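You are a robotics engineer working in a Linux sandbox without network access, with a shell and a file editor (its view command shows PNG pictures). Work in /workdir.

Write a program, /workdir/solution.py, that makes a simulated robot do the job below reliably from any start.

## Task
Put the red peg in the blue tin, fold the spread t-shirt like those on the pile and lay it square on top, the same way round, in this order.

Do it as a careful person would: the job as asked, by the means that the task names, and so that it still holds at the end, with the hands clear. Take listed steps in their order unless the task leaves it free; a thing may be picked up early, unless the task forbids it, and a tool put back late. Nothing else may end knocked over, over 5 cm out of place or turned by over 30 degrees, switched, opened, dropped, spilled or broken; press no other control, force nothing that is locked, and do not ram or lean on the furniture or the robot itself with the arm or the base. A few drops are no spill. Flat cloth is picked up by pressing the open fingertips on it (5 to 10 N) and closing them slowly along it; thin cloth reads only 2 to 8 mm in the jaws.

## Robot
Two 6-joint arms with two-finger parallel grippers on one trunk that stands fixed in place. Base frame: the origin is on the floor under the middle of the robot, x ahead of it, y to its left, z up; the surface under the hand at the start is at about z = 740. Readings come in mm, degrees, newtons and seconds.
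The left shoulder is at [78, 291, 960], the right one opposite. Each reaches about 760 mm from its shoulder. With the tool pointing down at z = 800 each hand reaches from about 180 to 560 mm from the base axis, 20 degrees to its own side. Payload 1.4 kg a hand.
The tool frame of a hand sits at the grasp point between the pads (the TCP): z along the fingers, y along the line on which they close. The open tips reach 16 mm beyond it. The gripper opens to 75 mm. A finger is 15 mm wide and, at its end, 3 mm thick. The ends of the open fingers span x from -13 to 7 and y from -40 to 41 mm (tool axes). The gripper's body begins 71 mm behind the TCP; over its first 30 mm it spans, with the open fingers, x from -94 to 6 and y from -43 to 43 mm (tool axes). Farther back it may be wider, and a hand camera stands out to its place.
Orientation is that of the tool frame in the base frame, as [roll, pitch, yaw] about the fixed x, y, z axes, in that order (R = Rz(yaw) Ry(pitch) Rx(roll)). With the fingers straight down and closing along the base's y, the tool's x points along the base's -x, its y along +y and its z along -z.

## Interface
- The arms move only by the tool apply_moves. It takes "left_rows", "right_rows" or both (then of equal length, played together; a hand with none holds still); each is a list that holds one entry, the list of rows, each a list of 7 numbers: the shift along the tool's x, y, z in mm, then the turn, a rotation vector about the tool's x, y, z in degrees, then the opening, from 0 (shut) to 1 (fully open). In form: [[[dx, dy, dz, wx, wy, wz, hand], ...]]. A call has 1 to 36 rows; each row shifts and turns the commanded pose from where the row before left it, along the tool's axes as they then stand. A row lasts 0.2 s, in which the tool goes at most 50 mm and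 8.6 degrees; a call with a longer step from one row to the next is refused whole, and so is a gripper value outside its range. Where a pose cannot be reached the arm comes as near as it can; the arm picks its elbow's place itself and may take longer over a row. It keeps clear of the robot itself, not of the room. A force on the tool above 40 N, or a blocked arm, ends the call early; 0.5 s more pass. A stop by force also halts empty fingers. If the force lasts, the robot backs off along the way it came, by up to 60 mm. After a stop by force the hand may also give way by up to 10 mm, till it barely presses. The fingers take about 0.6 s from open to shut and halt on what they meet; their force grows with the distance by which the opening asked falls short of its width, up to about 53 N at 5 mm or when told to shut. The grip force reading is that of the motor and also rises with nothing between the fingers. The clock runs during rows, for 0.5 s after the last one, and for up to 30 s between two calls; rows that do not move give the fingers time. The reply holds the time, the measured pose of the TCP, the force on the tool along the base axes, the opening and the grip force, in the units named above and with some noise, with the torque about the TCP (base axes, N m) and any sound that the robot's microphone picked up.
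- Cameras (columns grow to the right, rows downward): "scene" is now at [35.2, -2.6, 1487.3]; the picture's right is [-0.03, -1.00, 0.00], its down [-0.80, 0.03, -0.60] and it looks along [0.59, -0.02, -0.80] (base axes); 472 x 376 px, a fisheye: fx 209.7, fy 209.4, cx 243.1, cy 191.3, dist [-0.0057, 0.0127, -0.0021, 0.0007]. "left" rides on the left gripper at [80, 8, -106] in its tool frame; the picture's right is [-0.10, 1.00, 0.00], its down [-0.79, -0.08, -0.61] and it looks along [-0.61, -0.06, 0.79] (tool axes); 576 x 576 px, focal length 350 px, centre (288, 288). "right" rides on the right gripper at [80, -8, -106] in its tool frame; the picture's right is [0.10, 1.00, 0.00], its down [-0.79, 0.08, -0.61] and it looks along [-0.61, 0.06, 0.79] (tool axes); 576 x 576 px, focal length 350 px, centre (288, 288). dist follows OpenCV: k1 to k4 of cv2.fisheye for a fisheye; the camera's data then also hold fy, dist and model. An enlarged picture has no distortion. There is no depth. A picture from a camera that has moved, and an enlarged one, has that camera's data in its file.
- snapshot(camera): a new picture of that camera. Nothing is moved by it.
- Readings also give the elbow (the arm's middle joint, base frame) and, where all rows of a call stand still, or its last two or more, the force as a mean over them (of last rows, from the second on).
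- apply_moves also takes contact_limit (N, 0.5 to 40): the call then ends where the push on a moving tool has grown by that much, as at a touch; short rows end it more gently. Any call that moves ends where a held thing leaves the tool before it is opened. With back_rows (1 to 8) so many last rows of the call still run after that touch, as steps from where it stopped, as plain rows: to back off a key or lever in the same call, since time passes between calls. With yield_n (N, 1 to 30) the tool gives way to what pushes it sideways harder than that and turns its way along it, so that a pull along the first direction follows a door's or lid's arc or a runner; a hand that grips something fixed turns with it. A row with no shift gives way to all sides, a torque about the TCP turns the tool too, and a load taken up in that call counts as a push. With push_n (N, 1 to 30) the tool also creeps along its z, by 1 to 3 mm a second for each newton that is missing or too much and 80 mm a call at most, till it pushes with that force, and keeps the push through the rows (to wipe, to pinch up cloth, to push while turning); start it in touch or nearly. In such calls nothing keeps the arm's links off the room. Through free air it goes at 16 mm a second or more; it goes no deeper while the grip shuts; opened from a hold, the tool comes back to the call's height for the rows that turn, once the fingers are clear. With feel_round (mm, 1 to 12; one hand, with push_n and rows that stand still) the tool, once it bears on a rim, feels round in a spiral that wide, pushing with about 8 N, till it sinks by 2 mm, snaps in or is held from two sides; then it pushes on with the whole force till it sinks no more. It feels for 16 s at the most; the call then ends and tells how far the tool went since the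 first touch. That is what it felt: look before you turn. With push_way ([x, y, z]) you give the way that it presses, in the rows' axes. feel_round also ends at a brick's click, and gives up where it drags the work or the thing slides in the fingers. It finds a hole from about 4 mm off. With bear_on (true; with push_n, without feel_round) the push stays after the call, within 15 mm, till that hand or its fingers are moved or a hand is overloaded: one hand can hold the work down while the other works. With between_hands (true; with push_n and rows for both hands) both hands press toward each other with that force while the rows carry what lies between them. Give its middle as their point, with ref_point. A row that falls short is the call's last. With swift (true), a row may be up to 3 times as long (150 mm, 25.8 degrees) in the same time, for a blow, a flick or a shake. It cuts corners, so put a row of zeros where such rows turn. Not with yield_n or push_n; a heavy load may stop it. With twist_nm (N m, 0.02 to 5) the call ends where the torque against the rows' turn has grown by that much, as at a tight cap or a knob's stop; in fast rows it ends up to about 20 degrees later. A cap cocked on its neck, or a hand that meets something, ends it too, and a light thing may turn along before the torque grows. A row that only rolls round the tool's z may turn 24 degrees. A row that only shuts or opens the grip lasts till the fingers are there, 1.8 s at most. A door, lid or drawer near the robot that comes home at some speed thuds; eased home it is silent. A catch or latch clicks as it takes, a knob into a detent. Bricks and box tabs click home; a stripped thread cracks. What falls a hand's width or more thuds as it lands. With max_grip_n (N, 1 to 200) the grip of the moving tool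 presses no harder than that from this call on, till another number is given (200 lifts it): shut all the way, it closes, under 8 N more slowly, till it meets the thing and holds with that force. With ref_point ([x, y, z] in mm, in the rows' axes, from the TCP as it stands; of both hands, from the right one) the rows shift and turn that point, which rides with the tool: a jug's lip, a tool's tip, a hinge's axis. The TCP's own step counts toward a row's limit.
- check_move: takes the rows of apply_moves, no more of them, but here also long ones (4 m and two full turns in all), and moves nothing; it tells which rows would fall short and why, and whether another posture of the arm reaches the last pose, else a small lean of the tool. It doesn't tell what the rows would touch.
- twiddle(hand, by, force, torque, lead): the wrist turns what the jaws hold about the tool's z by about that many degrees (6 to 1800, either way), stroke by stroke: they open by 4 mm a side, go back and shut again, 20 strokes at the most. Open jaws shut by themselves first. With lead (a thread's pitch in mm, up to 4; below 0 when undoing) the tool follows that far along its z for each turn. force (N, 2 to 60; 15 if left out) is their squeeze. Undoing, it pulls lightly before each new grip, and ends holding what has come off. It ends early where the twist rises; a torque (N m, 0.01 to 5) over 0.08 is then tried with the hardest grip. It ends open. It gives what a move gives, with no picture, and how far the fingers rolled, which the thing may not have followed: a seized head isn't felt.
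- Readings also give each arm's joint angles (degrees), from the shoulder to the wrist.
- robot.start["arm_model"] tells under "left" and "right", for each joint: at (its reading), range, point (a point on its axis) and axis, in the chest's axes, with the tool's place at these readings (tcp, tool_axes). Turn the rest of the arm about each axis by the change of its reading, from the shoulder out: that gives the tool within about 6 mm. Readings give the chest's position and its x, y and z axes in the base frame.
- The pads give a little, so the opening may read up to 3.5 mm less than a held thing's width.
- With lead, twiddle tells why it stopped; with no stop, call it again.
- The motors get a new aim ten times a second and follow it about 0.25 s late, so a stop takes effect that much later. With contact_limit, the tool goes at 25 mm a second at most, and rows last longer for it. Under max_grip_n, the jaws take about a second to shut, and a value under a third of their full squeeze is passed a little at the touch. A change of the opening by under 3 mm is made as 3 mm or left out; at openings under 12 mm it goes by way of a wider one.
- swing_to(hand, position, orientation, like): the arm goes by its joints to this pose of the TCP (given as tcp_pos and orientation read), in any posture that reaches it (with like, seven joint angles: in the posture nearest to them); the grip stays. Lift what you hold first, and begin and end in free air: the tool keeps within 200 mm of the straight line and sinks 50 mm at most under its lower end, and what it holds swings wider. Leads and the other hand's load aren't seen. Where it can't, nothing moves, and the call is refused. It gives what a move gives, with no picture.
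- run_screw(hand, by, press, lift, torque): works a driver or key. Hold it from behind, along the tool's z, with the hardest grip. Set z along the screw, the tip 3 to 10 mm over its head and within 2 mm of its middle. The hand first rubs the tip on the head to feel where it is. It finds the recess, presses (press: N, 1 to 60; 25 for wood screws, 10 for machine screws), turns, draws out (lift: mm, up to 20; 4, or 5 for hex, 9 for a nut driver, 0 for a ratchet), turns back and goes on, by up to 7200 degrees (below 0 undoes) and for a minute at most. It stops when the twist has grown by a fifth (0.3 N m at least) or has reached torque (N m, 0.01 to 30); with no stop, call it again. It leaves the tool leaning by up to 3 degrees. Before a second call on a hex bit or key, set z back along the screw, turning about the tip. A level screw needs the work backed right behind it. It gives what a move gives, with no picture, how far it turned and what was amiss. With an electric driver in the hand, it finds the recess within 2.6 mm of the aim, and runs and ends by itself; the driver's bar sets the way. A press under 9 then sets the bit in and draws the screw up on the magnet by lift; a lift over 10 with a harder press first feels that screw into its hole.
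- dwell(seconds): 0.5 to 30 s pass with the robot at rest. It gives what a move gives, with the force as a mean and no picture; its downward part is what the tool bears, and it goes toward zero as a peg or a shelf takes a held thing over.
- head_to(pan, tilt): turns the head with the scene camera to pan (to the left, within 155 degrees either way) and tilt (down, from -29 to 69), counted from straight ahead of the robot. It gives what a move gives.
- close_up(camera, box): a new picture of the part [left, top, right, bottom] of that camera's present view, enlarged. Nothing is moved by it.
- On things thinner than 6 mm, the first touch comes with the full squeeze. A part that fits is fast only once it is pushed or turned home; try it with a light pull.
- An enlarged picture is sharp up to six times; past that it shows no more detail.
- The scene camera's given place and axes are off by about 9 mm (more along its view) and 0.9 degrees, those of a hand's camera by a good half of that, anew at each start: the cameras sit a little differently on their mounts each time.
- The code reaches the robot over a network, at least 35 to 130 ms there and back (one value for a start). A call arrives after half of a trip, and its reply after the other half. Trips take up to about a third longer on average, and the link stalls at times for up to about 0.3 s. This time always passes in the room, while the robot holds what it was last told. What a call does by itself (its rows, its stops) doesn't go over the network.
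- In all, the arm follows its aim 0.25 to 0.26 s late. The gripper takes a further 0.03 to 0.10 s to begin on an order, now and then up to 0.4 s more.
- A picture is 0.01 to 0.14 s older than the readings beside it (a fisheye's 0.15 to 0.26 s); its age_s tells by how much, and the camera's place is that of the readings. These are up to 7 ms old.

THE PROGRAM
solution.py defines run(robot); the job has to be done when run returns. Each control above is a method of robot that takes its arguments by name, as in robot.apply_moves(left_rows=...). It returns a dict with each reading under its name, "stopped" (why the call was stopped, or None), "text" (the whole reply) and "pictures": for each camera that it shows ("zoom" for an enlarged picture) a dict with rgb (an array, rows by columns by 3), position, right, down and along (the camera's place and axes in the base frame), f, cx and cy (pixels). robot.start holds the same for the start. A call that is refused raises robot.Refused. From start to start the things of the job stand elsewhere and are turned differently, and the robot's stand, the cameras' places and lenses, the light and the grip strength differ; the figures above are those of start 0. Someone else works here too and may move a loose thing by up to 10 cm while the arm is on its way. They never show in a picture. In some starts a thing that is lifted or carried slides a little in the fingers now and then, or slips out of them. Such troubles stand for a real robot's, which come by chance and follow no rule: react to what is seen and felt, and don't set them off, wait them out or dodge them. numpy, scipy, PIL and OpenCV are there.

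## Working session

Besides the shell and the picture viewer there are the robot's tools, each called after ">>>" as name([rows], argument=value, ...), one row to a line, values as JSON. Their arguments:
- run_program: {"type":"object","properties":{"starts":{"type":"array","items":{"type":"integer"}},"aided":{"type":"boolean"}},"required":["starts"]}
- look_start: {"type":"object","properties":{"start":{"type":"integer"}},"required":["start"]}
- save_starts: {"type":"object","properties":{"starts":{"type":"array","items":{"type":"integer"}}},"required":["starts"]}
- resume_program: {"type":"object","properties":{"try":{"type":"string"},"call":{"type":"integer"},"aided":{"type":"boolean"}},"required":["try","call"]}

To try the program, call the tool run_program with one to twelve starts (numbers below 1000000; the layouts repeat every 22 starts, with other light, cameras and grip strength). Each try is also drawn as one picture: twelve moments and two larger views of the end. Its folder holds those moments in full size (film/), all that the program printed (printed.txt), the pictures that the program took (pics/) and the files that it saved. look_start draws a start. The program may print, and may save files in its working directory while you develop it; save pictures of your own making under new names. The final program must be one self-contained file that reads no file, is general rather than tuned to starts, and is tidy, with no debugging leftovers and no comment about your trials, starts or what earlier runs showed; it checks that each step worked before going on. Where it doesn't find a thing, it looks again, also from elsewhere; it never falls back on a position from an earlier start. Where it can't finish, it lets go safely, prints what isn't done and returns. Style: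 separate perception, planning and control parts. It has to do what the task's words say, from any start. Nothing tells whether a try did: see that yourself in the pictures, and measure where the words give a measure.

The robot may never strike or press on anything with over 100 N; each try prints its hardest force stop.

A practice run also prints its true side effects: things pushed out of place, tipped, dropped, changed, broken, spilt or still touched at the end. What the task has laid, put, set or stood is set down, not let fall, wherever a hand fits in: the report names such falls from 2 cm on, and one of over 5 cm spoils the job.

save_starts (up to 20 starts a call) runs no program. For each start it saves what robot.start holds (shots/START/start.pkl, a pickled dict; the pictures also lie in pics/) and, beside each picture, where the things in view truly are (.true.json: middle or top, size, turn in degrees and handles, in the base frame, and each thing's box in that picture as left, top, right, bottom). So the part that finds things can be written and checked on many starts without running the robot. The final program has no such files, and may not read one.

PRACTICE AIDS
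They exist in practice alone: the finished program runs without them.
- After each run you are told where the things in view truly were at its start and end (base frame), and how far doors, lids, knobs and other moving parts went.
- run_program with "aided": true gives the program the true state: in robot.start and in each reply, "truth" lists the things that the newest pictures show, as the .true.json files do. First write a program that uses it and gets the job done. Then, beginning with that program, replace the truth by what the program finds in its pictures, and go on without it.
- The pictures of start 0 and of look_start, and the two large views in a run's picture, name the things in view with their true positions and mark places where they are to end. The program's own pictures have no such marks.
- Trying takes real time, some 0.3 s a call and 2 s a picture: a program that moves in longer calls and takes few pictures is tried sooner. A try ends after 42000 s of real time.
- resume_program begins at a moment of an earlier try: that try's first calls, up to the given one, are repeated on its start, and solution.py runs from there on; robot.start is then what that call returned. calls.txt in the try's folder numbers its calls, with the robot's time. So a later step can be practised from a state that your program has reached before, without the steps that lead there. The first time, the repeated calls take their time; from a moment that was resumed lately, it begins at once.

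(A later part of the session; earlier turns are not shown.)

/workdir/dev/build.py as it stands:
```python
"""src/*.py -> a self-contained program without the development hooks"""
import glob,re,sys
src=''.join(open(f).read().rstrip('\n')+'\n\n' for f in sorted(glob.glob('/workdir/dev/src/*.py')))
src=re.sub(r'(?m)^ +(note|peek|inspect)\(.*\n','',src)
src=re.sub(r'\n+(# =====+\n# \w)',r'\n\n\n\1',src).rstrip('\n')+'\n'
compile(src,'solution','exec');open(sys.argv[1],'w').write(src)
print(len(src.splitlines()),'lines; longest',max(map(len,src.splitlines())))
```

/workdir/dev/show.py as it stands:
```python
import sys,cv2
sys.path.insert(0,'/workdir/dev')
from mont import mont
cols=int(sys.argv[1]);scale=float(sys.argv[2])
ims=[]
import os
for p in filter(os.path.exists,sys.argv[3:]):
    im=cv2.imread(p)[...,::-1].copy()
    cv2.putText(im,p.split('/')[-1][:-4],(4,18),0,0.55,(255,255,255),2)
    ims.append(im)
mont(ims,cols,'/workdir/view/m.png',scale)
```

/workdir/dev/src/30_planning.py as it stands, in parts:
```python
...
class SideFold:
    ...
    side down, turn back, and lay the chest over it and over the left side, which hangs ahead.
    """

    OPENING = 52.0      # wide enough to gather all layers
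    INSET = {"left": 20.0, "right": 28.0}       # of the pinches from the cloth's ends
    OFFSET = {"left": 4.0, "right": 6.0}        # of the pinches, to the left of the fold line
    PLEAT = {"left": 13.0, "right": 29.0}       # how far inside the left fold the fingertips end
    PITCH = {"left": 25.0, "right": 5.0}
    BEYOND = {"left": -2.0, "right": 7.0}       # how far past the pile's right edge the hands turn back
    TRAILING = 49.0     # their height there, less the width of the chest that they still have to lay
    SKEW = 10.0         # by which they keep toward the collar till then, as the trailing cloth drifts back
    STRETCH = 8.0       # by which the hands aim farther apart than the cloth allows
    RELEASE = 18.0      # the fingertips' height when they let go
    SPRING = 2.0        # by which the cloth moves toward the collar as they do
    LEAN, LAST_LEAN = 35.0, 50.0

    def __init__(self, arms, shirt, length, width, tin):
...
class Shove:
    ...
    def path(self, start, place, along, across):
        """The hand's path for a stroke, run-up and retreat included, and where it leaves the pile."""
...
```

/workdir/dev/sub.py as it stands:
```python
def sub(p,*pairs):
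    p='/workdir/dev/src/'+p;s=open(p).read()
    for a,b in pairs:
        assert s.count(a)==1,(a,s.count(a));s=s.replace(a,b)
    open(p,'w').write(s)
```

```bash
cd /workdir; cat dev/src/50_job.py; cat solution.py; cat dev/harness.py
```

```text
# ======================================================================
# The job
# ======================================================================

WORK_AREA = np.array([[x, y, TABLE_Z] for x in (180, 850) for y in (-800, 450)], float)
LEFT_AREA = np.array([[x, y, TABLE_Z] for x in (180, 850) for y in (-400, 500)], float)
HEAD_AIMS = ((-15, 58), (-25, 55), (-5, 55))        # pan and tilt
LOOKOUTS = np.array([[x, y, TABLE_Z] for x in (400, 600) for y in (350, 150)], float)
PEG_GAPS = (9.0, 24.0)                  # between which the jaws read with the peg in them
ONE_LAYER = {"left": 1.0, "right": 1.0}     # the least that they read with a pleat of the spread shirt
ALL_LAYERS = {"left": 3.2, "right": 3.9}    # and with one of both the hem and the chest
LAID_HEIGHT = 29.0                      # of the freshly folded shirt's print over the pile
EXTRA_LENGTH = 5.0                      # by which the pile is longer than its rounded ends show
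ROUNDING = 5.5                          # by which its side lies beyond the edge that shows
# How far a well laid right fold shows beyond that edge, seen aslant, at each hand's end of the held shirt.
OVERHANG = {"left": 21.0, "right": 21.0}


def around(points, margin):
    """The corners of a level box that holds the points with a margin."""
    low, high = points.min(0) - margin, points.max(0) + margin
    return np.array([[x, y, points[0, 2]] for x in (low[0], high[0]) for y in (low[1], high[1])])


class Job:
    """The steps of the job. Each is told how many attempts at it have failed."""

    def __init__(self, robot):
        self.rig = Rig(robot)
        self.arms, self.hands, self.eyes = self.rig.arms, Hands(self.rig), Eyes(self.rig)
        self.table = self.tin = self.pile = None
        self.shirt = self.motif = self.spread = self.doubled = None
        self.laid = None            # the frame in which the print has been laid on the pile
        self.work_place = None      # the frame to which the pile is slid for the fold
        self.home = None            # the frame in which it belongs, once it has been slid

    def persist(self, step, attempts=3):
        for failed in range(attempts):
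            try:
                return step(failed)
            except MISHAPS as trouble:
                note("TROUBLE", step.__name__, repr(trouble))
                self.hands.withdraw()
                if failed == attempts - 1:
                    raise

    # ---- getting to know the scene ----

    def get_ready(self, failed):
        """Find the table and the shirts, and calibrate the arms and cameras on the spread one."""
        rig, eyes = self.rig, self.eyes
        eyes.aim_head(*HEAD_AIMS[failed])
        for hand in HANDS:
            rig.anchor(hand, park_pose(self.arms[hand]))
        wide = eyes.scene(WORK_AREA)
        table = find_table(wide)
        spread, piled = find_shirts(wide, table)
        scene = eyes.scene(wide.on_level(spread, CLOTH_Z))
        border = smoothed(border_round(scene, wide.on_level(centroid_of(spread), CLOTH_Z)))
        self.trace_shirt(scene, border)
        shots = {hand: self.survey(hand) for hand in HANDS}
        eyes.scene_error, eyes.mounts, misfit = calibrate(self.arms, shots, eyes.shifts, scene, border)
        note("calibrated", misfit, eyes.scene_error, eyes.shifts, [a.offset for a in self.arms.values()])
        for hand in HANDS:
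            rig.aim[hand] = rig.true_joints(hand)
        if misfit > 2:
            raise Trouble("the cameras do not agree on where the shirt lies")
        self.trace_shirt(eyes.corrected(scene), border)
        self.table = find_table(eyes.corrected(wide))
        self.pile = self.measure_pile(wide.on_level(piled, TABLE_Z + 30))
        note("shirt", self.spread, self.shirt.length, self.shirt.half_width, self.shirt.half_span, self.shirt.print_at, "pile", self.pile)

    def survey(self, hand):
        """A hand's pictures of the shirt's edge from varied poses."""
        shots = [self.eyes.shot(hand)]
        for pose in survey_poses(self.arms[hand], self.shirt, self.spread, shots[0]):
            self.rig.travel({hand: pose}, FULL_OPENING)
            self.rig.call("dwell", seconds=0.5)
            shots.append(self.eyes.shot(hand))
        self.hands.park(hand)
        self.eyes.shifts[hand] = fingertip_shift(shots, self.rig.gap(hand))
        return shots

    def trace_shirt(self, view, border):
        points = view.on_level(border, CLOTH_Z)
        self.spread = shirt_frame(points)
        print_at = self.spread.local(view.on_level(find_print(view, border), CLOTH_Z))[0]
        self.shirt = Shirt(self.spread.local(points), print_at)
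        self.motif = Motif(view, self.spread.moved(print_at), CLOTH_Z)

    def find_motif(self, guess, z):
        """A view of the print that should lie near the frame guess, and its frame there."""
        for reach, swing in ((60, 36), (132, 60)):
            view = self.eyes.scene(around(guess.point([0], [0], z), reach + 110))
            frame, likeness = self.motif.locate(view, guess, z, reach, swing)
            note("motif", guess.local(frame.origin), frame.heading - guess.heading, likeness)
            if likeness > Motif.LIKE:
                return view, frame
        raise Trouble("a shirt's print is not to be seen")

    def look_down_on(self, scene, motif, z):
        """The true place of a print that the scene view shows, from the right hand's view of it."""
        guess = motif.point(0, 0, z)
        self.rig.travel({"right": lookout(self.arms["right"], motif.point(45, 0, z), 300)})
        self.rig.call("dwell", seconds=0.5)
        view = self.eyes.hand("right")
        self.hands.park("right")
        seen, likeness = self.motif.locate(view, motif, z, 45, 6)
        middle = crossing([(scene, scene.pixels(guess)), (view, view.pixels(seen.point(0, 0, z)))])
        note("print", guess, middle, likeness, seen.heading - motif.heading)
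        if likeness < Motif.LIKE:
            raise Trouble("the hand's camera does not find the print on the pile")
        return middle

    def measure_pile(self, rough):
        """The pile's top shirt; its print gives its height, from two cameras, and its way round."""
        z = rough[0, 2]
        scene = self.eyes.scene(rough, 10)
        motif = self.motif.locate(scene, Frame(centroid_of(rough), 0.0), z, 90, 180)[0]
        top = self.look_down_on(scene, motif, z)[2]
        return measure_slab(scene, self.motif.locate(scene, motif, top, 30, 6)[0], top)

    def track_pile(self, guess):
        """Find the pile near the frame guess."""
        motif = self.find_motif(guess.moved(self.pile.print_at), self.pile.top)[1]
        self.pile = self.pile._replace(frame=motif.moved(-self.pile.print_at))

    def room(self):
        table = Outline(self.table)
        near_edge = self.spread.origin[0] + table.distance(self.spread.origin)
        return Room(table, near_edge, self.tin, Outline(slab_corners(self.pile)))

    # ---- the peg ----

    def peg_in(self, view):
        chest = self.spread.point(self.shirt.print_at + np.array([-85, -85, 60, 60]), [-70, 70, 70, -70])
        prints = view.covered_by(chest) | view.covered_by(slab_corners(self.pile))
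        return find_peg(view, view.covered_by(self.table) & ~prints)

    def tin_in(self, view):
        return find_tin(view, view.covered_by(self.table), self.tin)

    def seek(self, find, name):
        """Look for a thing with the head, then with the left hand from one place after another."""
        self.hands.park("left")
        thing = find(self.eyes.scene(LEFT_AREA))
        for point in LOOKOUTS:
            if thing is None:
                self.rig.travel({"left": lookout(self.arms["left"], point, 330)})
                thing = find(self.eyes.hand("left")) or find(self.eyes.scene(LEFT_AREA))
        if thing is None:
            raise Trouble(f"the {name} is not to be seen")
        return thing

    def approach(self, thing, find, name, pose_at, heights, opening=None):
        """Come down over a thing by the hand's camera; start over where it has moved."""
        for _ in range(4):
            for height in heights:
                self.rig.travel({"left": above(self.arms["left"], pose_at(thing), height)}, opening)
                seen = find(self.eyes.hand("left"))
                note(name, thing, "->", seen)
                if seen is None or norm(seen.centre - thing.centre) > 20:
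                    break
                thing = seen
            else:
                return thing
            self.rig.travel({"left": above(self.arms["left"], pose_at(thing), heights[0])})
            thing = seen or self.seek(find, name)
        raise Trouble(f"the {name} does not stay in its place")

    def holds_peg(self):
        return self.rig.opening["left"] == 0 and PEG_GAPS[0] < self.rig.gap("left") < PEG_GAPS[1]

    def peg_is_in(self, peg):
        return peg is not None and norm(peg.centre - self.tin.centre) < 0.6 * self.tin.radius

    def take_peg(self, peg):
        """Pick the peg up; returns it as it lay."""
        def grasp(found):
            return plan_peg(self.arms["left"], found, self.tin)[0]

        peg = self.approach(peg, self.peg_in, "peg", grasp, (90, 35), 50)
        if self.hands.lower("left", grasp(peg), 28) > 9:
            raise Trouble("the fingers came down on the peg")
        note("at peg", self.rig.held_up("left"))
        self.rig.shift({"left": 0 * UP}, 1, 0, max_grip_n=20)
        self.rig.shift({"left": 15 * UP}, 1)
        if not self.holds_peg():
            self.rig.shift({"left": -15 * UP}, 2)
            self.release_peg()
            raise Trouble("the fingers missed the peg")
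        return peg

    def release_peg(self):
        self.rig.shift({"left": 0 * UP}, 1, min(self.rig.gap("left") + 14, FULL_OPENING), max_grip_n=200)
        self.rig.shift({"left": 50 * UP}, 2)
        self.rig.travel({"left": above(self.arms["left"], self.rig.aimed("left"), 40)})

    def put_peg(self, peg):
        """Set the peg down in the tin, or else back where it lay."""
        def over(tin):
            return plan_peg(self.arms["left"], peg, tin)[1]

        try:
            self.rig.shift({"left": 60 * UP}, 2)
            self.tin = self.approach(self.tin, self.tin_in, "tin", over, (75, 55))
            if not self.holds_peg():
                raise Trouble("the peg slipped out of the fingers")
            if self.hands.lower("left", over(self.tin), 50) > 16:
                raise Trouble("the peg met the tin's rim")
            note("at tin", self.rig.held_up("left"))
        except MISHAPS:
            self.hands.withdraw()
            if self.holds_peg():
                self.hands.lower("left", raised(plan_peg(self.arms["left"], peg, self.tin)[0], 3), 75)
                self.release_peg()
            raise
        self.release_peg()

    def peg_to_tin(self, failed):
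        self.tin = self.seek(self.tin_in, "tin")
        peg = self.seek(self.peg_in, "peg")
        if not self.peg_is_in(peg):
            self.put_peg(self.take_peg(peg))
            view = self.eyes.hand("left")
            self.tin, peg = self.tin_in(view) or self.tin, self.peg_in(view)
            note("in tin", self.tin, peg)
            if not self.peg_is_in(peg):
                raise Trouble("the peg is not in the tin")
        self.hands.park("left")

    # ---- the shirt ----

    def check_unmoved(self, motif, z):
        """Make sure, with the hands over the cloth, that its print still lies in the frame motif."""
        if norm(self.find_motif(motif, z)[1].origin - motif.origin) > 8:
            raise Trouble("the shirt has moved")

    def fold_half(self, failed):
        """Fold the hem under the chest."""
        shirt, length = self.shirt, self.pile.length + EXTRA_LENGTH
        motif = self.find_motif(self.spread.moved(shirt.print_at), CLOTH_Z)[1]
        self.spread = motif.moved(-shirt.print_at)
        view = self.eyes.scene(self.spread.point(*shirt.outline.points.T))
        ruffled = misshape(view, self.spread, shirt.outline)
        note("misshape", ruffled)
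        if ruffled > 25:
            raise Trouble("the shirt does not lie spread out")
        self.track_pile(self.pile.frame)
        half_fold = HalfFold(self.arms, shirt, length, self.tin)
        side_fold = SideFold(self.arms, shirt, length, self.pile.width, self.tin)
        self.doubled, self.work_place = plan_places(
            half_fold, side_fold, shirt, self.spread, self.pile, self.room())
        fold = half_fold.plan(self.spread, self.doubled)
        self.hands.hover(fold.paths, fold.opening)
        self.check_unmoved(motif, CLOTH_Z)
        with self.hands.holding(fold, ONE_LAYER):
            self.hands.carry(fold)
        self.hands.let_go(HANDS, -10 * toward(self.doubled.heading))
        peek(self, self.doubled.moved(110), True, 170, 1.8, "piece")

    def find_doubled(self):
        """Measure the doubled shirt; returns its length and how far up it the print lies."""
        chest, z = self.shirt.length - self.shirt.print_at, CLOTH_Z + 3
        view, motif = self.find_motif(self.doubled.moved(self.pile.length - chest), z)
        print_at = lower_edge(view, motif, z, np.r_[65:100:5])
        note("doubled", motif.moved(-print_at), print_at + chest, [lower_edge(view, motif, z, [v]) for v in (-90, 90)])
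        if abs(print_at + chest - self.pile.length - EXTRA_LENGTH) > 25:
            raise Trouble("the shirt is not doubled to the length of the pile")
        self.doubled = motif.moved(-print_at)
        return print_at + chest, print_at

    def shove_pile(self, goal, way, tolerance):
        """Slide the pile into the frame goal, which lies to the left (way 1) or right (-1)."""
        self.track_pile(self.pile.frame)
        middle = self.pile.length / 2
        shove, goal = Shove(self.arms["right"], self.pile, self.room().near_edge), goal.moved(middle)
        for _ in range(8):
            start = self.pile.frame.moved(middle)
            if shove.error(start, goal) < tolerance:
                return
            stroke = shove.first_stroke(start, goal, way, tolerance)
            path, end = shove.path(start, *stroke)
            self.pile = self.pile._replace(frame=between(start, end, 0.5, 0).moved(-middle))
            self.hands.stroke("right", path)
            self.track_pile(end.moved(-middle))
            note("stroke", int(np.sign(stroke[2])), arc_between(start, end), "did", arc_between(start, self.pile.frame.moved(middle)), "at", stroke[0], shove.contact[np.sign(stroke[2])], "left", shove.error(self.pile.frame.moved(middle), goal))
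            shove.learn(stroke[2], end, self.pile.frame.moved(middle))
        if shove.error(self.pile.frame.moved(middle), goal) > tolerance + 12:
            raise Trouble("the pile does not slide to its place")

    def fetch_pile(self, failed):
        """Bring the pile within reach of both hands, if the doubled shirt is ready for it."""
        self.find_doubled()
        self.home = self.home or self.pile.frame
        note("truth", truth(self))
        self.shove_pile(self.work_place, 1, 22)
        peek(self, self.pile.frame.moved(self.pile.length / 2), True, 160, 0.9, "pile", self.pile.top, self.pile)

    def pile_edges(self):
        return right_edges(self.eyes.scene(around(slab_corners(self.pile), 45)), self.pile)

    def fold_errors(self, bare):
        """How much too far out the laid shirt's right fold lies at each hand's end: at least and at most."""
        edges = self.pile_edges()
        note("edge", [np.percentile(e, [10, 50, 90]) - bare if len(e) else None for e in edges])
        peek(self, self.pile.frame.moved(self.pile.length / 2), True, 160, 0.9, "held%.0f" % self.rig.reading["clock"], self.pile.top + 15, self.pile)
        inspect(self)
        return {hand: np.percentile(edge, [20, 90]) - bare - OVERHANG[hand]
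                for hand, edge in zip(HANDS, edges) if len(edge) > 10}

    def fold_sides(self, failed):
        """Fold both sides under while laying the shirt on the pile."""
        self.track_pile(self.pile.frame)
        edges = np.concatenate(self.pile_edges())
        inspect(self)
        if len(edges) < 20:
            raise Trouble("the pile's right edge is not to be seen")
        bare, (length, print_at) = np.median(edges), self.find_doubled()
        note("bare", bare)
        side_fold = SideFold(self.arms, self.shirt, length, 2 * (bare + ROUNDING), self.tin)
        target = self.pile.frame.moved((self.pile.length - length) / 2)
        wider = dict.fromkeys(HANDS, 0.0)
        fold = side_fold.plan(self.doubled, target, self.pile.top, wider)
        self.hands.hover(fold.paths, fold.opening)
        self.check_unmoved(self.doubled.moved(print_at), CLOTH_Z + 3)
        with self.hands.holding(fold, ALL_LAYERS):
            self.hands.carry(fold)
            for tolerance in (7, 8, 10, 12):
                errors = self.fold_errors(bare)
                if all(abs(error).max() < tolerance for error in errors.values()):
                    break
                for hand, (least, most) in errors.items():
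                    wider[hand] -= np.clip(0.15 * least + 0.45 * most, -8, 8)
                note("wider", wider)
                self.hands.go_back(fold, fold.stops[0])
                fold = side_fold.plan(self.doubled, target, self.pile.top, wider)
                self.hands.carry(fold, fold.stops[0] - 1)
        self.laid = target.moved(print_at)
        self.hands.let_go(["left"])
        with suppress(Trouble):
            self.rig.follow({"right": side_fold.leaning_over(self.rig.aimed("right"), target)})
        self.hands.let_go(["right"])
        note("released", self.fold_errors(bare))

    def smooth_laid(self, failed):
        self.hands.pat("right", plan_pats(self.arms["right"], self.pile))
        note("patted", self.fold_errors(88))

    def check_laid(self):
        """Check the shirt on the pile; from now on the pile is followed by the look of its new top."""
        top = self.pile.top + LAID_HEIGHT
        view = self.eyes.scene(around(self.laid.point([0], [0], top), 170))
        found, likeness = self.motif.locate(view, self.laid, top)
        note("packet print off", self.laid.local(found.origin), found.heading - self.laid.heading, likeness)
        peek(self, self.pile.frame.moved(self.pile.length / 2), True, 160, 0.9, "packet", top - 12, self.pile)
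        self.motif = Motif(view, self.laid, top)
        self.pile = self.pile._replace(top=top, print_at=self.pile.frame.local(self.laid.origin)[0])
        if (likeness < Motif.LIKE or norm(found.origin - self.laid.origin) > 25
                or abs(found.heading - self.laid.heading) > 15):
            raise Trouble("the shirt does not lie square on the pile")

    def return_pile(self, failed):
        self.shove_pile(self.home, -1, 12)
        self.home = None
        peek(self, self.pile.frame.moved(self.pile.length / 2), True, 160, 0.9, "final", self.pile.top - 12, self.pile)


def run(robot):
    job = Job(robot)
    undone = ["putting the peg in the tin", "folding the shirt and laying it on the pile"]
    try:
        job.persist(job.get_ready, len(HEAD_AIMS))
        job.persist(job.peg_to_tin, 5)
        undone.pop(0)
        for step in (job.fold_half, job.fetch_pile, job.fold_sides, job.smooth_laid):
            job.persist(step)
        job.check_laid()
    except MISHAPS as trouble:
        print(f"Not done: {'; '.join(undone)} ({trouble}).")
    if job.home is not None:
        try:
            job.persist(job.return_pile)
        except MISHAPS as trouble:
            print(f"Not done: sliding the pile back to its place ({trouble}).")
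import sys; sys.path.insert(0,'/workdir/dev')
from harness import *
def run(robot):
    steps(load(),robot,ALL)
"""development wrapper: loads src/*.py, logs to a file, keeps checkpoints"""
import glob,os,pickle,time,sys,types,traceback,numpy as np,cv2
np.set_printoptions(precision=1,suppress=True,linewidth=220,legacy='1.25')
def load():
    m=types.ModuleType('prog');sys.modules['prog']=m
    src=''.join(open(f).read() for f in sorted(glob.glob('/workdir/dev/src/*.py')))
    exec(compile(src,'prog','exec'),m.__dict__);m.T0=time.time();m.JOB=None;m.REC=[];m.NP=0
    import linecache;linecache.cache['prog']=(len(src),None,src.splitlines(True),'prog')
    def fmt(a):
        if isinstance(a,dict): return '{'+' '.join(f'{k[0]}:{fmt(v)}' for k,v in a.items())+'}'
        if isinstance(a,(tuple,list)): return '('+' '.join(fmt(v) for v in a)+')'
        if isinstance(a,(float,np.floating)): return '%.2f'%a if abs(a)<3 else '%.1f'%a
        return str(a)
    def note(*a):
        with open('log.txt','a') as f: f.write('t=%s w=%.0f '%(m.JOB.rig.reading['clock'] if m.JOB else '',time.time()-m.T0)+' '.join(fmt(v) for v in a)+'\n')
    def peek(job,frame,flat=False,size=270,ratio=.6,name=None,z=748.,slab=None):
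        if getattr(m,'DRY',0): return
        u,v=np.meshgrid([-size,size],[-size*ratio,size*ratio]);P=frame.point(u.ravel(),v.ravel(),z)
        if not flat: P=np.r_[P,frame.point(np.array([-size,size]),np.zeros(2),1050)]
        view=job.eyes.scene(P,0);m.NP+=1;rgb=m.LAST
        if flat:
            U,V=np.meshgrid(np.arange(size,-size,-1.),np.arange(size*ratio,-size*ratio,-1.),indexing='ij')
            uv=np.float32(view.pixels(frame.point(U,V,z))-.5);rgb=cv2.remap(rgb,uv[...,0],uv[...,1],cv2.INTER_LINEAR)
            for k in range(-5,6):
                a=int(size+k*50);b=int(size*ratio+k*50);cv2.line(rgb,(0,a),(8,a),(255,255,255));cv2.line(rgb,(b,0),(b,8),(255,255,255))
            if slab is not None:
                c=frame.local(m.slab_corners(slab));cv2.polylines(rgb,[np.int32(np.c_[size*ratio-c[:,1],size-c[:,0]])],True,(0,255,255))
        cv2.imwrite((name or 'peek%02d'%m.NP)+'.png',rgb[...,::-1])
    def truth(job):
        if getattr(m,'DRY',0) or 'truth' not in job.rig.reading: return ''
        return sorted([(*t['centre'],t['yaw']+90) for t in job.rig.call('snapshot',camera='scene').get('truth',[]) if 'folded' in t['name'] and 'centre' in t],key=lambda t:-t[2])
    m.truth=truth
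    def true_packet(job):
        T=job.rig.call('snapshot',camera='scene')['truth'];p=max([t for t in T if 'folded' in t['name'] and 'centre' in t],key=lambda t:t['centre'][2],default=None)
        if p and p['centre'][2]>765: m.TP=m.Frame(np.array(p['centre'][:2]),p['yaw']+90)
        G=getattr(m,'TP',None) or job.pile.frame.moved(job.pile.length/2)
        for t in T:
            if t['name']=='yellow t-shirt':
                c=G.local(np.array(t['corners']));c=c[np.argsort(np.arctan2(c[:,1],c[:,0]))]
                note('TRUE' if hasattr(m,'TP') else 'TRUE?','neck',G.local(np.array(t['neck'])).round().astype(int).tolist(),'NR FR FL NL',c.round().astype(int).tolist(),'own',G.local(np.array(t['own_corners'])).round().astype(int).tolist(),int(t['top_z']),t['lies_open'])
    m.true_packet=true_packet
    def inspect(job,name='above'):
        if getattr(m,'DRY',0): return
        rig,pile=job.rig,job.pile;F=pile.frame.moved(pile.length/2);z=pile.top+18
        if 'truth' in rig.reading: true_packet(job)
        if not getattr(m,'MOSAIC',0): return
        U,V=np.meshgrid(np.arange(160,-160,-1.),np.arange(144,-144,-1.),indexing='ij');P=F.point(U,V,z);acc=np.zeros(U.shape+(3,));W=np.zeros(U.shape)+1e-30
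        for u,v in ((-70,0),(30,-60),(130,0),(30,60)):
            try: rig.travel({'right':m.lookout(job.arms['right'],F.point(u,v,z),250)},75)
            except m.Trouble: continue
            view=job.eyes.hand('right');uv=np.float32(view.pixels(P)-.5);rgb=cv2.remap(m.LAST,uv[...,0],uv[...,1],cv2.INTER_LINEAR)*1.
            ok=(uv.min(-1)>0)&(uv.max(-1)<575)&((uv[...,1]<255)|(abs(uv[...,0]-300)<45)&(uv[...,1]<330));w=ok*np.exp(-((U-u)**2+(V-v)**2)/1500)
            rgb*=200/max(np.percentile(rgb[ok&(abs(U)<100)&(abs(V)<80)][:,0],60),20);acc+=rgb*w[...,None];W+=w
        job.hands.park('right');rgb=np.uint8(np.clip(acc/W[...,None],0,255));c=F.local(m.slab_corners(pile._replace(frame=F.moved(-114.5),length=229,width=189)))
        for a in c: cv2.drawMarker(rgb,(int(144-a[1]),int(160-a[0])),(0,255,255),cv2.MARKER_CROSS,30)
        cv2.imwrite(name+'.png',rgb[...,::-1])
    m.inspect=inspect
    play=m.Rig.play
    def played(self,aims,*a,**k):
        try: play(self,aims,*a,**k)
        except m.Trouble:
            note('STOP',{h:(self.pose(h).tip,self.reading[h+'_contact_force']) for h in aims});raise
        if not getattr(m,'DRY',0):
            with open('track.txt','a') as f:
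                for h in aims: print(int(h=='left'),self.reading['clock'],*np.round(np.r_[self.arms[h].solve(self.command[h])[0],self.joints(h),self.sense[h],self.arms[h].loads(self.joints(h)),self.gap(h)],2),file=f)
    m.Rig.play=played
    call=m.Rig.call
    def logged(self,name,**k):
        t,c=time.time(),self.reading['clock'];r=call(self,name,**k)
        if not getattr(m,'DRY',0):
            extra=[l for l in r['text'].splitlines() if not l.startswith(('left_','right_','clock','chest','head '))]
            with open('calls.log','a') as f: f.write('%s t=%.1f dt=%.1f real=%.0f rows=%s %s\n'%(name,self.reading['clock'],self.reading['clock']-c,time.time()-t,[len(v[0]) for a,v in k.items() if a.endswith('_rows')],' | '.join(extra)[:400]))
        return r
    m.Rig.call=logged
    init=m.View.__init__
    def keep(self,pic): m.LAST=pic['rgb'];init(self,pic)
    m.View.__init__=keep
    m.note=note;m.peek=peek;m.record=lambda *a:(m.REC.append(a),pickle.dump(m.REC,open('rec.pkl','wb')))
    return m
def key(r): return (r['clock'],tuple(r['left_tcp_pos']),tuple(r['right_tcp_pos']))
def save(m,job,name):
    job.rig.call('dwell',seconds=.5)
    r=job.rig.robot;job.rig.robot=None;rd=job.rig.reading;job.rig.reading={k:v for k,v in rd.items() if k!='pictures'}
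    pickle.dump(job,open(f'ck_{name}_{rd["clock"]}.pkl','wb'));job.rig.robot=r;m.note('checkpoint',name)
def begin(m,robot):
    if robot.start['clock']<.5: m.JOB=m.Job(robot);return m.JOB,None
    best=None
    for f in glob.glob('/workdir/runs/*/ck_*.pkl'):
        if abs(float(f.split('_')[-1][:-4])-robot.start['clock'])>1.5: continue
        j=pickle.load(open(f,"rb"));d=sum(np.abs(np.subtract(j.rig.reading[h+'_joint angles'],robot.start[h+'_joint angles'])).sum() for h in m.HANDS)+abs(j.rig.reading['clock']-robot.start['clock'])
        if best is None or d<best[0]: best=(d,j,f)
    d,j,f=best;j.rig.robot=robot;j.rig.reading=robot.start;m.JOB=j;m.note('resumed',f,d)
    return j,f.split('_')[-2]
def steps(m,robot,names):
    job,done=begin(m,robot)
    try:
        for n in names[[x.replace('_','') for x in names].index(done)+1 if done else 0:]:
            if n=='check_laid':
                try: job.check_laid()
                except m.Trouble as t: m.note('TROUBLE',t)
            else: job.persist(getattr(job,n),3)
            save(m,job,n.replace('_',''))
    except Exception as e:
        m.note(traceback.format_exc());print('FAILED',repr(e)[:300])
ALL=['get_ready','peg_to_tin','fold_half','fetch_pile','fold_sides','smooth_laid','check_laid','return_pile']
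def start_number():
    import re;return int(re.search(r'start(\d+)',os.getcwd()).group(1))
def pic(f):
    import json;d=json.load(open(f+'.json'));d['rgb']=cv2.imread(f+'.png')[...,::-1].copy();return d
class DryRobot:
    """kinematic stand-in: the joints are where they are aimed; every picture is the given one"""
    def __init__(s,m,job,picture): s.m,s.job,s.pic,s.n,s.rows=m,job,picture,0,0
    def __getattr__(s,name):
        def call(**k):
            s.n+=1;s.rows+=max([len(v[0]) for a,v in k.items() if a.endswith('_rows') and isinstance(v,list)]+[0])
            return dict(text='',stopped=None,pictures={c:s.pic for c in ('zoom','scene','left','right')})
        return call
def dry_job(m,ck,picture):
    m.Slab.__new__.__defaults__=(0,)
    j=pickle.load(open(glob.glob(ck)[0],'rb'));j.rig.robot=DryRobot(m,j,pic(picture));m.JOB=j;m.DRY=1
    m.Rig.true_joints=lambda s,h:s.aim[h];m.Rig.joints=lambda s,h:s.aim[h]-s.arms[h].error(s.aim[h])
    m.note=lambda *a:print('   ',*a);os.chdir('/tmp');return j
```

```bash
cd /workdir; cp -r dev/src dev/old8; cat dev/sub.py; python3 - <<'E'
import sys; sys.path.insert(0,'dev')
from sub import sub
sub('30_planning.py',('BEYOND = {"left": -2.0, "right": 7.0}       #','BEYOND = {"left": 3.0, "right": 7.0}        #'))
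E
grep -n "BEYOND =" dev/src/30_planning.py; cp solution.py dev/wrapper_solution.py; python3 dev/build.py /tmp/built.py; python3 -m pyflakes /tmp/built.py 2>&1 | head; python3 -m pycodestyle --max-line-length=120 /tmp/built.py 2>&1 | head; awk 'length>110{print FILENAME":"FNR": "length}' /tmp/built.py
```

```text
def sub(p,*pairs):
    p='/workdir/dev/src/'+p;s=open(p).read()
    for a,b in pairs:
        assert s.count(a)==1,(a,s.count(a));s=s.replace(a,b)
    open(p,'w').write(s)
310:    BEYOND = {"left": 3.0, "right": 7.0}        # how far past the pile's right edge the hands turn back
1883 lines; longest 117
python3.13: No module named pyflakes
python3.13: No module named pycodestyle
/tmp/built.py:481: 111
/tmp/built.py:1069: 117
/tmp/built.py:1156: 116
/tmp/built.py:1162: 111
/tmp/built.py:1166: 113
/tmp/built.py:1175: 114
/tmp/built.py:1502: 112
```

```bash
cd /workdir; ls runs | tail -14; d=$(ls -d runs/036_* | head -1); ls $d; cat $d/printed.txt; cat dev/rep2.py; for d in runs/036_*; do echo $d; grep -E "TRUE|wider|edge" $d/log.txt | cut -c1-170; done | head -120
```

```text
035_start431
035_start434
036_start345
036_start350
036_start364
036_start378
036_start408
036_start426
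036_start429
036_start434
036_start440
036_start443
036_start447
036_start461
calls.log
calls.txt
ck_checklaid_378.6.pkl
ck_fetchpile_274.7.pkl
ck_foldhalf_196.9.pkl
ck_foldsides_351.6.pkl
ck_getready_125.5.pkl
ck_pegtotin_151.0.pkl
ck_returnpile_430.6.pkl
ck_smoothlaid_377.3.pkl
film
film.png
final.png
held316.png
held334.png
held350.png
held376.png
log.txt
packet.png
pics
piece.png
pile.png
printed.txt
solution.py
track.txt
import sys,glob,re,subprocess
ds=sorted(glob.glob('/workdir/runs/%s_*'%sys.argv[1]))
for d in ds:
    if 'pinched' not in open(d+'/log.txt').read(): continue
    L=[l.split(' ',2)[-1].strip() for l in open(d+'/log.txt')];g=lambda k:[l for l in L if l.startswith(k)]
    gaps=[re.findall(r'\] ([\d.]+)\)',l) for l in g('pinched')+g('carried')[-1:]]
    print(d.split('start')[1],'len',*[l.split(') ')[1].split()[0] for l in g('doubled')][-1:],'gaps',' '.join('/'.join('%.1f'%float(x) for x in a) for a in gaps),'strokes',len(g('stroke')),*g('bare'),*[l[13:] for l in g('packet print')],*[t[:90] for t in g('TROUBLE')],*g('Traceback'))
    E=[' '.join(re.findall(r'None|-?\d+(?=\.)',l)) for l in g('edge')];T=g('TRUE')[1:]
    for k,e in enumerate(E):
        if k<len(T):
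            n=[int(x) for x in re.findall(r'-?\d+',T[k])]
            print('   neck %d %d NR %d %d FR %d %d FL %d %d NL %d %d top %d |'%(*n[:10],n[18]),e)
        else: print('   ',e)
subprocess.run(['python3','/workdir/dev/show.py','6','0.8']+[f for d in ds for f in glob.glob(d+'/'+(sys.argv[2] if len(sys.argv)>2 else 'packet')+'.png')])
runs/036_start345
t=274.7 w=691 TRUE neck (-29 158) NR FR FL NL ((130 187) (160 341) (-214 350) (-183 163)) own ((130 187) (-177 169) (-205 226) (129 288)) 766 0.51
t=316.1 w=1251 edge ([18. 22. 25.] [27. 27. 28.])
t=316.1 w=1260 TRUE neck (92 -13) NR FR FL NL ((-130 -72) (80 -109) (108 41) (-115 80)) own ((88 38) (63 -19) (14 43) (4 -38)) 826 0.27
t=316.1 w=1260 wider {l:-1.50 r:-4.0}
t=334.1 w=1654 edge ([20. 22. 23.] [17. 18. 20.])
t=334.1 w=1661 TRUE neck (95 -6) NR FR FL NL ((-125 -85) (91 -96) (110 46) (-116 77)) own ((86 41) (52 2) (-7 51) (9 -37)) 826 0.27
t=350.2 w=2037 edge ([17. 19. 20.] [16. 16. 18.])
t=350.2 w=2038 TRUE neck (100 -5) NR FR FL NL ((-124 -78) (91 -96) (86 91) (-107 91)) own ((90 36) (52 2) (-7 52) (10 -33)) 826 0.29
t=375.9 w=2296 edge ([14. 18. 20.] [16. 17. 18.])
t=375.9 w=2297 TRUE neck (99 -5) NR FR FL NL ((-121 -84) (90 -96) (81 99) (-106 93)) own ((90 36) (52 2) (-7 52) (10 -33)) 813 0.29
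runs/036_start350
t=228.2 w=705 TRUE neck (-43 155) NR FR FL NL ((109 223) (111 374) (-282 267) (-232 163)) own ((109 223) (-200 162) (-243 225) (92 308)) 771 0.51
t=271.3 w=1226 edge ([ 6.5 12.5 16.5] [20.5 22.5 22.5])
t=271.3 w=1234 TRUE neck (96 -17) NR FR FL NL ((-120 -73) (81 -107) (114 36) (-107 79)) own ((92 28) (77 -19) (1 41) (7 -35)) 833 0.27
t=271.3 w=1234 wider {l:3.9 r:-0.75}
t=288.6 w=1626 edge ([19.5 19.5 20.5] [22.  22.5 23. ])
t=288.6 w=1633 TRUE neck (95 -16) NR FR FL NL ((-119 -92) (86 -105) (101 50) (-108 76)) own ((87 18) (61 -6) (0 40) (3 -42)) 825 0.27
t=303.1 w=1946 edge ([19.5 21.5 22.5] [20.5 21.5 22.5])
t=303.1 w=1948 TRUE neck (98 -11) NR FR FL NL ((-115 -91) (88 -102) (84 83) (-104 90)) own ((88 20) (61 -4) (-1 41) (3 -41)) 826 0.29
t=330.3 w=2245 edge ([20. 22. 24.] [22. 23. 24.])
t=330.3 w=2246 TRUE neck (97 -12) NR FR FL NL ((-116 -95) (88 -103) (86 84) (-103 92)) own ((87 20) (61 -4) (-1 41) (3 -41)) 815 0.29
runs/036_start364
t=233.2 w=658 TRUE neck (-43 153) NR FR FL NL ((109 178) (92 383) (-262 302) (-238 190)) own ((109 178) (-208 178) (-249 245) (116 286)) 772 0.52
t=276.3 w=1193 edge ([20. 24. 25.] [24. 25. 25.])
t=276.3 w=1200 TRUE neck (99 -5) NR FR FL NL ((-113 -87) (91 -100) (91 71) (-115 71)) own ((97 56) (65 -1) (6 38) (22 -36)) 829 0.27
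t=292.6 w=1509 edge ([20. 22. 24.] [19. 21. 22.])
t=292.6 w=1511 TRUE neck (100 3) NR FR FL NL ((-111 -86) (92 -95) (91 102) (-107 83)) own ((101 59) (66 0) (6 38) (25 -34)) 827 0.28
t=318.6 w=1672 edge ([21. 23. 24.] [22. 23. 24.])
t=318.6 w=1674 TRUE neck (101 1) NR FR FL NL ((-111 -91) (92 -97) (91 101) (-106 85)) own ((102 58) (66 0) (6 38) (25 -34)) 816 0.29
runs/036_start378
t=237.3 w=642 TRUE neck (62 149) NR FR FL NL ((224 148) (236 349) (-87 374) (-124 218)) own ((224 148) (-95 200) (-130 247) (239 250)) 764 0.52
t=279.1 w=1185 edge ([15. 27. 31.] [37. 39. 41.])
t=279.1 w=1191 TRUE neck (98 -8) NR FR FL NL ((-109 -67) (84 -113) (86 65) (-109 79)) own ((91 51) (74 -40) (31 26) (20 -37)) 836 0.26
t=279.1 w=1191 wider {l:-4.2 r:-8.0}
t=296.3 w=1595 edge ([15. 21. 22.] [16. 18. 18.])
t=296.3 w=1602 TRUE neck (98 4) NR FR FL NL ((-105 -72) (101 -80) (87 64) (-111 77)) own ((88 47) (79 1) (12 52) (15 -38)) 827 0.25
t=314.1 w=2082 edge ([11. 19. 19.] [14. 16. 17.])
t=314.1 w=2083 TRUE neck (110 6) NR FR FL NL ((-98 -71) (105 -84) (104 82) (-93 100)) own ((97 54) (79 1) (13 53) (22 -32)) 831 0.27
t=341.6 w=2352 edge ([11. 19. 19.] [14. 16. 18.])
t=341.6 w=2353 TRUE neck (110 6) NR FR FL NL ((-96 -75) (106 -85) (91 103) (-98 96)) own ((97 54) (80 1) (13 53) (23 -33)) 817 0.28
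runs/036_start408
t=235.7 w=767 TRUE neck (-55 150) NR FR FL NL ((104 186) (128 343) (-238 345) (-220 151)) own ((104 186) (-220 151) (-264 240) (108 284)) 772 0.54
t=279.5 w=1365 edge ([21. 24. 24.] [21. 22. 23.])
t=279.5 w=1372 TRUE neck (106 -13) NR FR FL NL ((-122 -89) (93 -96) (117 39) (-105 76)) own ((93 35) (62 -5) (-11 29) (26 -47)) 827 0.27
t=296.0 w=1643 edge ([21. 24. 24.] [21. 23. 24.])
t=296.0 w=1644 TRUE neck (106 -8) NR FR FL NL ((-120 -90) (94 -95) (86 91) (-105 78)) own ((96 33) (62 -5) (-11 29) (29 -44)) 816 0.28
t=322.5 w=1901 edge ([22. 25. 27.] [23. 25. 26.])
t=322.5 w=1903 TRUE neck (108 -9) NR FR FL NL ((-117 -90) (98 -91) (89 97) (-105 79)) own ((96 33) (62 -5) (-11 29) (30 -44)) 810 0.29
runs/036_start426
t=245.9 w=656 TRUE neck (-12 164) NR FR FL NL ((147 207) (167 367) (-228 317) (-202 189)) own ((147 207) (-178 172) (-215 224) (152 300)) 764 0.54
t=289.9 w=1230 edge ([-2.  6. 15.] [24. 26. 27.])
t=289.9 w=1242 TRUE neck (107 -8) NR FR FL NL ((-108 -66) (103 -104) (110 37) (-108 74)) own ((88 35) (81 -18) (44 40) (9 -34)) 838 0.26
t=289.9 w=1242 wider {l:6.2 r:-3.3}
t=308.0 w=1665 edge ([ 5. 12. 15.] [18. 18. 19.])
t=308.0 w=1673 TRUE neck (108 -3) NR FR FL NL ((-113 -67) (111 -93) (112 40) (-109 74)) own ((87 37) (75 0) (32 53) (16 -36)) 834 0.26
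t=308.0 w=1673 wider {l:11.0 r:-1.95}
t=326.6 w=2267 edge ([12. 23. 25.] [28. 29. 30.])
t=326.6 w=2275 TRUE neck (111 0) NR FR FL NL ((-104 -81) (108 -106) (113 41) (-109 71)) own ((88 37) (74 -20) (37 32) (16 -34)) 835 0.27
t=342.6 w=2480 edge ([ 5. 20. 23.] [24. 25. 25.])
t=342.6 w=2481 TRUE neck (115 5) NR FR FL NL ((-98 -80) (110 -104) (96 93) (-96 86)) own ((93 37) (75 -20) (38 32) (21 -32)) 828 0.29
t=370.3 w=2578 edge ([ 8. 21. 26.] [26. 26. 27.])
t=370.3 w=2579 TRUE neck (116 4) NR FR FL NL ((-97 -82) (109 -106) (93 104) (-96 87)) own ((93 37) (76 -20) (38 32) (21 -32)) 816 0.30
runs/036_start429
t=244.3 w=693 TRUE neck (-12 132) NR FR FL NL ((140 162) (177 315) (-191 326) (-185 161)) own ((141 163) (-171 172) (-188 202) (145 268)) 767 0.50
t=286.7 w=1204 edge ([ 5. 14. 17.] [18. 19. 19.])
t=286.7 w=1210 TRUE neck (101 -2) NR FR FL NL ((-115 -62) (101 -92) (114 47) (-113 82)) own ((86 35) (68 -9) (23 55) (10 -39)) 833 0.26
t=286.7 w=1210 wider {l:3.5 r:1.35}
t=305.0 w=1632 edge ([22. 24. 26.] [22. 22. 23.])
t=305.0 w=1637 TRUE neck (99 -9) NR FR FL NL ((-122 -84) (93 -100) (113 42) (-113 81)) own ((89 34) (48 -3) (5 52) (10 -45)) 826 0.27
t=321.4 w=2059 edge ([13. 17. 18.] [17. 18. 18.])
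t=321.4 w=2060 TRUE neck (106 -5) NR FR FL NL ((-123 -80) (94 -96) (100 85) (-98 100)) own ((96 35) (50 -1) (5 52) (15 -40)) 826 0.29
t=347.4 w=2318 edge ([15. 17. 18.] [18. 19. 19.])
t=347.4 w=2319 TRUE neck (105 -6) NR FR FL NL ((-122 -84) (94 -97) (94 93) (-97 101)) own ((95 34) (50 -1) (5 52) (15 -40)) 816 0.30
runs/036_start434
t=306.8 w=788 TRUE neck (-23 150) NR FR FL NL ((138 182) (162 346) (-202 344) (-219 189)) own ((138 182) (-184 179) (-218 241) (137 281)) 765 0.54
t=354.0 w=1501 edge ([ 7. 14. 15.] [10. 13. 13.])
t=354.0 w=1508 TRUE neck (96 6) NR FR FL NL ((-93 -89) (102 -81) (107 53) (-124 77)) own ((77 35) (72 -3) (14 56) (10 -33)) 831 0.26
t=354.0 w=1508 wider {l:3.9 r:5.1}
t=372.2 w=1946 edge ([15. 22. 25.] [17. 19. 20.])
t=372.2 w=1957 TRUE neck (97 5) NR FR FL NL ((-91 -96) (100 -92) (108 52) (-123 76)) own ((76 32) (65 -10) (13 43) (13 -37)) 829 0.27
t=388.8 w=2350 edge ([ 8. 21. 24.] [17. 18. 19.])
t=388.8 w=2351 TRUE neck (104 6) NR FR FL NL ((-96 -83) (101 -94) (82 99) (-110 92)) own ((81 34) (66 -10) (14 43) (16 -34)) 827 0.29
t=415.0 w=2475 edge ([11. 22. 23.] [18. 20. 21.])
t=415.0 w=2476 TRUE neck (104 4) NR FR FL NL ((-88 -94) (101 -96) (83 100) (-106 96)) own ((81 34) (66 -10) (14 43) (17 -34)) 819 0.29
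runs/036_start440
t=234.9 w=647 TRUE neck (-33 152) NR FR FL NL ((111 218) (113 378) (-282 258) (-224 148)) own ((111 218) (-185 162) (-245 209) (94 310)) 766 0.54
t=276.0 w=1150 edge ([ 7. 14. 17.] [20. 22. 23.])
t=276.0 w=1156 TRUE neck (101 -9) NR FR FL NL ((-121 -67) (96 -105) (112 36) (-113 80)) own ((79 20) (67 -3) (33 47) (9 -35)) 830 0.27
t=276.0 w=1156 wider {l:3.5 r:-0.90}
t=292.8 w=1554 edge ([16. 19. 20.] [14. 16. 17.])
t=292.8 w=1561 TRUE neck (104 -2) NR FR FL NL ((-120 -85) (106 -92) (112 43) (-112 80)) own ((78 22) (58 1) (20 51) (4 -44)) 829 0.27
t=307.7 w=1874 edge ([12. 16. 18.] [12. 12. 14.])
t=307.7 w=1876 TRUE neck (108 4) NR FR FL NL ((-117 -83) (102 -92) (94 88) (-104 97)) own ((84 24) (59 1) (20 51) (8 -39)) 819 0.29
t=334.5 w=2155 edge ([13. 17. 18.] [13. 13. 14.])
t=334.5 w=2157 TRUE neck (108 3) NR FR FL NL ((-116 -85) (102 -93) (96 92) (-105 98)) own ((84 24) (59 1) (20 51) (8 -39)) 812 0.30
runs/036_start443
t=247.7 w=666 TRUE neck (-6 201) NR FR FL NL ((139 274) (103 448) (-240 316) (-146 148)) own ((134 272) (-146 148) (-216 225) (103 376)) 768 0.53
t=289.7 w=1150 edge ([4. 7. 9.] [12. 12. 13.])
t=289.7 w=1161 TRUE neck (94 -10) NR FR FL NL ((-121 -76) (85 -96) (97 63) (-108 81)) own ((85 25) (79 -2) (5 58) (13 -40)) 818 0.25
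t=289.7 w=1161 wider {l:7.8 r:5.0}
t=306.7 w=1550 edge ([12. 13. 14.] [18. 19. 19.])
t=306.7 w=1559 TRUE neck (93 -12) NR FR FL NL ((-121 -83) (82 -101) (96 64) (-107 84)) own ((85 17) (72 -12) (0 47) (8 -47)) 823 0.26
t=306.7 w=1559 wider {l:12.3 r:6.2}
t=324.0 w=2013 edge ([17. 19. 21.] [21. 21. 23.])
t=324.0 w=2030 TRUE neck (95 -10) NR FR FL NL ((-119 -90) (82 -104) (97 64) (-108 79)) own ((88 18) (77 -27) (-1 37) (10 -44)) 819 0.27
t=340.2 w=2374 edge ([12. 14. 16.] [19. 19. 19.])
t=340.2 w=2376 TRUE neck (101 -4) NR FR FL NL ((-117 -85) (83 -102) (102 85) (-96 95)) own ((95 21) (77 -26) (-1 37) (12 -39)) 817 0.29
t=365.0 w=2487 edge ([12. 14. 16.] [18. 18. 19.])
t=365.0 w=2488 TRUE neck (101 -5) NR FR FL NL ((-116 -86) (83 -102) (104 84) (-99 95)) own ((95 21) (77 -26) (-1 37) (12 -39)) 810 0.29
runs/036_start447
t=237.5 w=625 TRUE neck (13 162) NR FR FL NL ((172 261) (170 372) (-225 283) (-175 169)) own ((146 248) (-152 170) (-193 231) (140 318)) 772 0.52
t=276.3 w=1112 edge ([-2. -1.  3.] [13. 17. 20.])
t=276.3 w=1118 TRUE neck (94 -17) NR FR FL NL ((-121 -60) (83 -104) (110 35) (-109 78)) own ((79 31) (61 -1) (6 48) (18 -37)) 828 0.25
t=276.3 w=1118 wider {l:8.0 r:1.50}
t=292.0 w=1477 edge ([12. 15. 17.] [21. 22. 23.])
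t=292.0 w=1483 TRUE neck (97 -15) NR FR FL NL ((-120 -84) (89 -104) (112 34) (-107 82)) own ((80 30) (54 -12) (6 40) (18 -42)) 829 0.27
t=292.0 w=1483 wider {l:11.0 r:0.60}
t=308.2 w=1886 edge ([20. 22. 24.] [25. 26. 26.])
t=308.2 w=1898 TRUE neck (98 -13) NR FR FL NL ((-124 -87) (88 -109) (113 36) (-109 76)) own ((83 32) (51 -11) (5 32) (21 -36)) 829 0.27
```

```bash
cd /workdir; python3 - <<'E'
import ast,re,collections
s=open('/tmp/built.py').read();t=ast.parse(s)
words=collections.Counter(re.findall(r'\b\w+\b',s))
for n in ast.walk(t):
    if isinstance(n,(ast.FunctionDef,ast.ClassDef)) and words[n.name]<2 and not n.name.startswith('__'): print('unused def',n.name)
    if isinstance(n,ast.Name) and isinstance(n.ctx,ast.Store) and words[n.id]<2: print('unused name',n.id,n.lineno)
    if isinstance(n,ast.Attribute) and isinstance(n.ctx,ast.Store) and words[n.attr]<2: print('unused attr',n.attr)
    if isinstance(n,ast.FunctionDef):
        st={x.id for x in ast.walk(n) if isinstance(x,ast.Name) and isinstance(x.ctx,ast.Store)}|{a.arg for a in n.args.args}
        ld={x.id for x in ast.walk(n) if isinstance(x,ast.Name) and isinstance(x.ctx,ast.Load)}
        if st-ld-{'_','self'}: print(n.name,st-ld-{'_','self'})
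E
for l in 481 1069 1156 1162 1166 1175 1502; do sed -n ${l}p /tmp/built.py; done; grep -n -iE "note|peek|inspect|truth|debug|trial|start [0-9]" /tmp/built.py
```

```text
peg_to_tin {'failed'}
fold_half {'failed'}
fetch_pile {'failed'}
fold_sides {'failed'}
smooth_laid {'failed'}
return_pile {'failed'}
    cloth, table = (view.from_above(mask, slab.frame.moved(slab.length / 2), slab.top, half, 1)[:, :half] > 0.5
    along, across = (dot(end.origin - start.origin, toward(start.heading + angle / 2 + a)[..., :2]) for a in (0, 90))
    piles = placements(room.near_edge + np.arange(120, 271, 20), np.arange(-350, -199, 25), np.arange(-45, 6, 10.0))
    piles, pile_cost = some(piles, pile_cost < pile_cost.min() + 3), pile_cost[pile_cost < pile_cost.min() + 3]
    tin = np.stack([dot(room.tin.centre - pieces.origin, toward(pieces.heading + a)[:, :2]) for a in (0, 90)], 1)
            + excess((depth_in(pile, piles, rims) + 10) / 40) + excess((depth_in(pile, piles, bodies) + 20) / 10))
        view = View(self.rig.call("close_up", camera="scene", box=box.astype(int).tolist())["pictures"]["zoom"])
```

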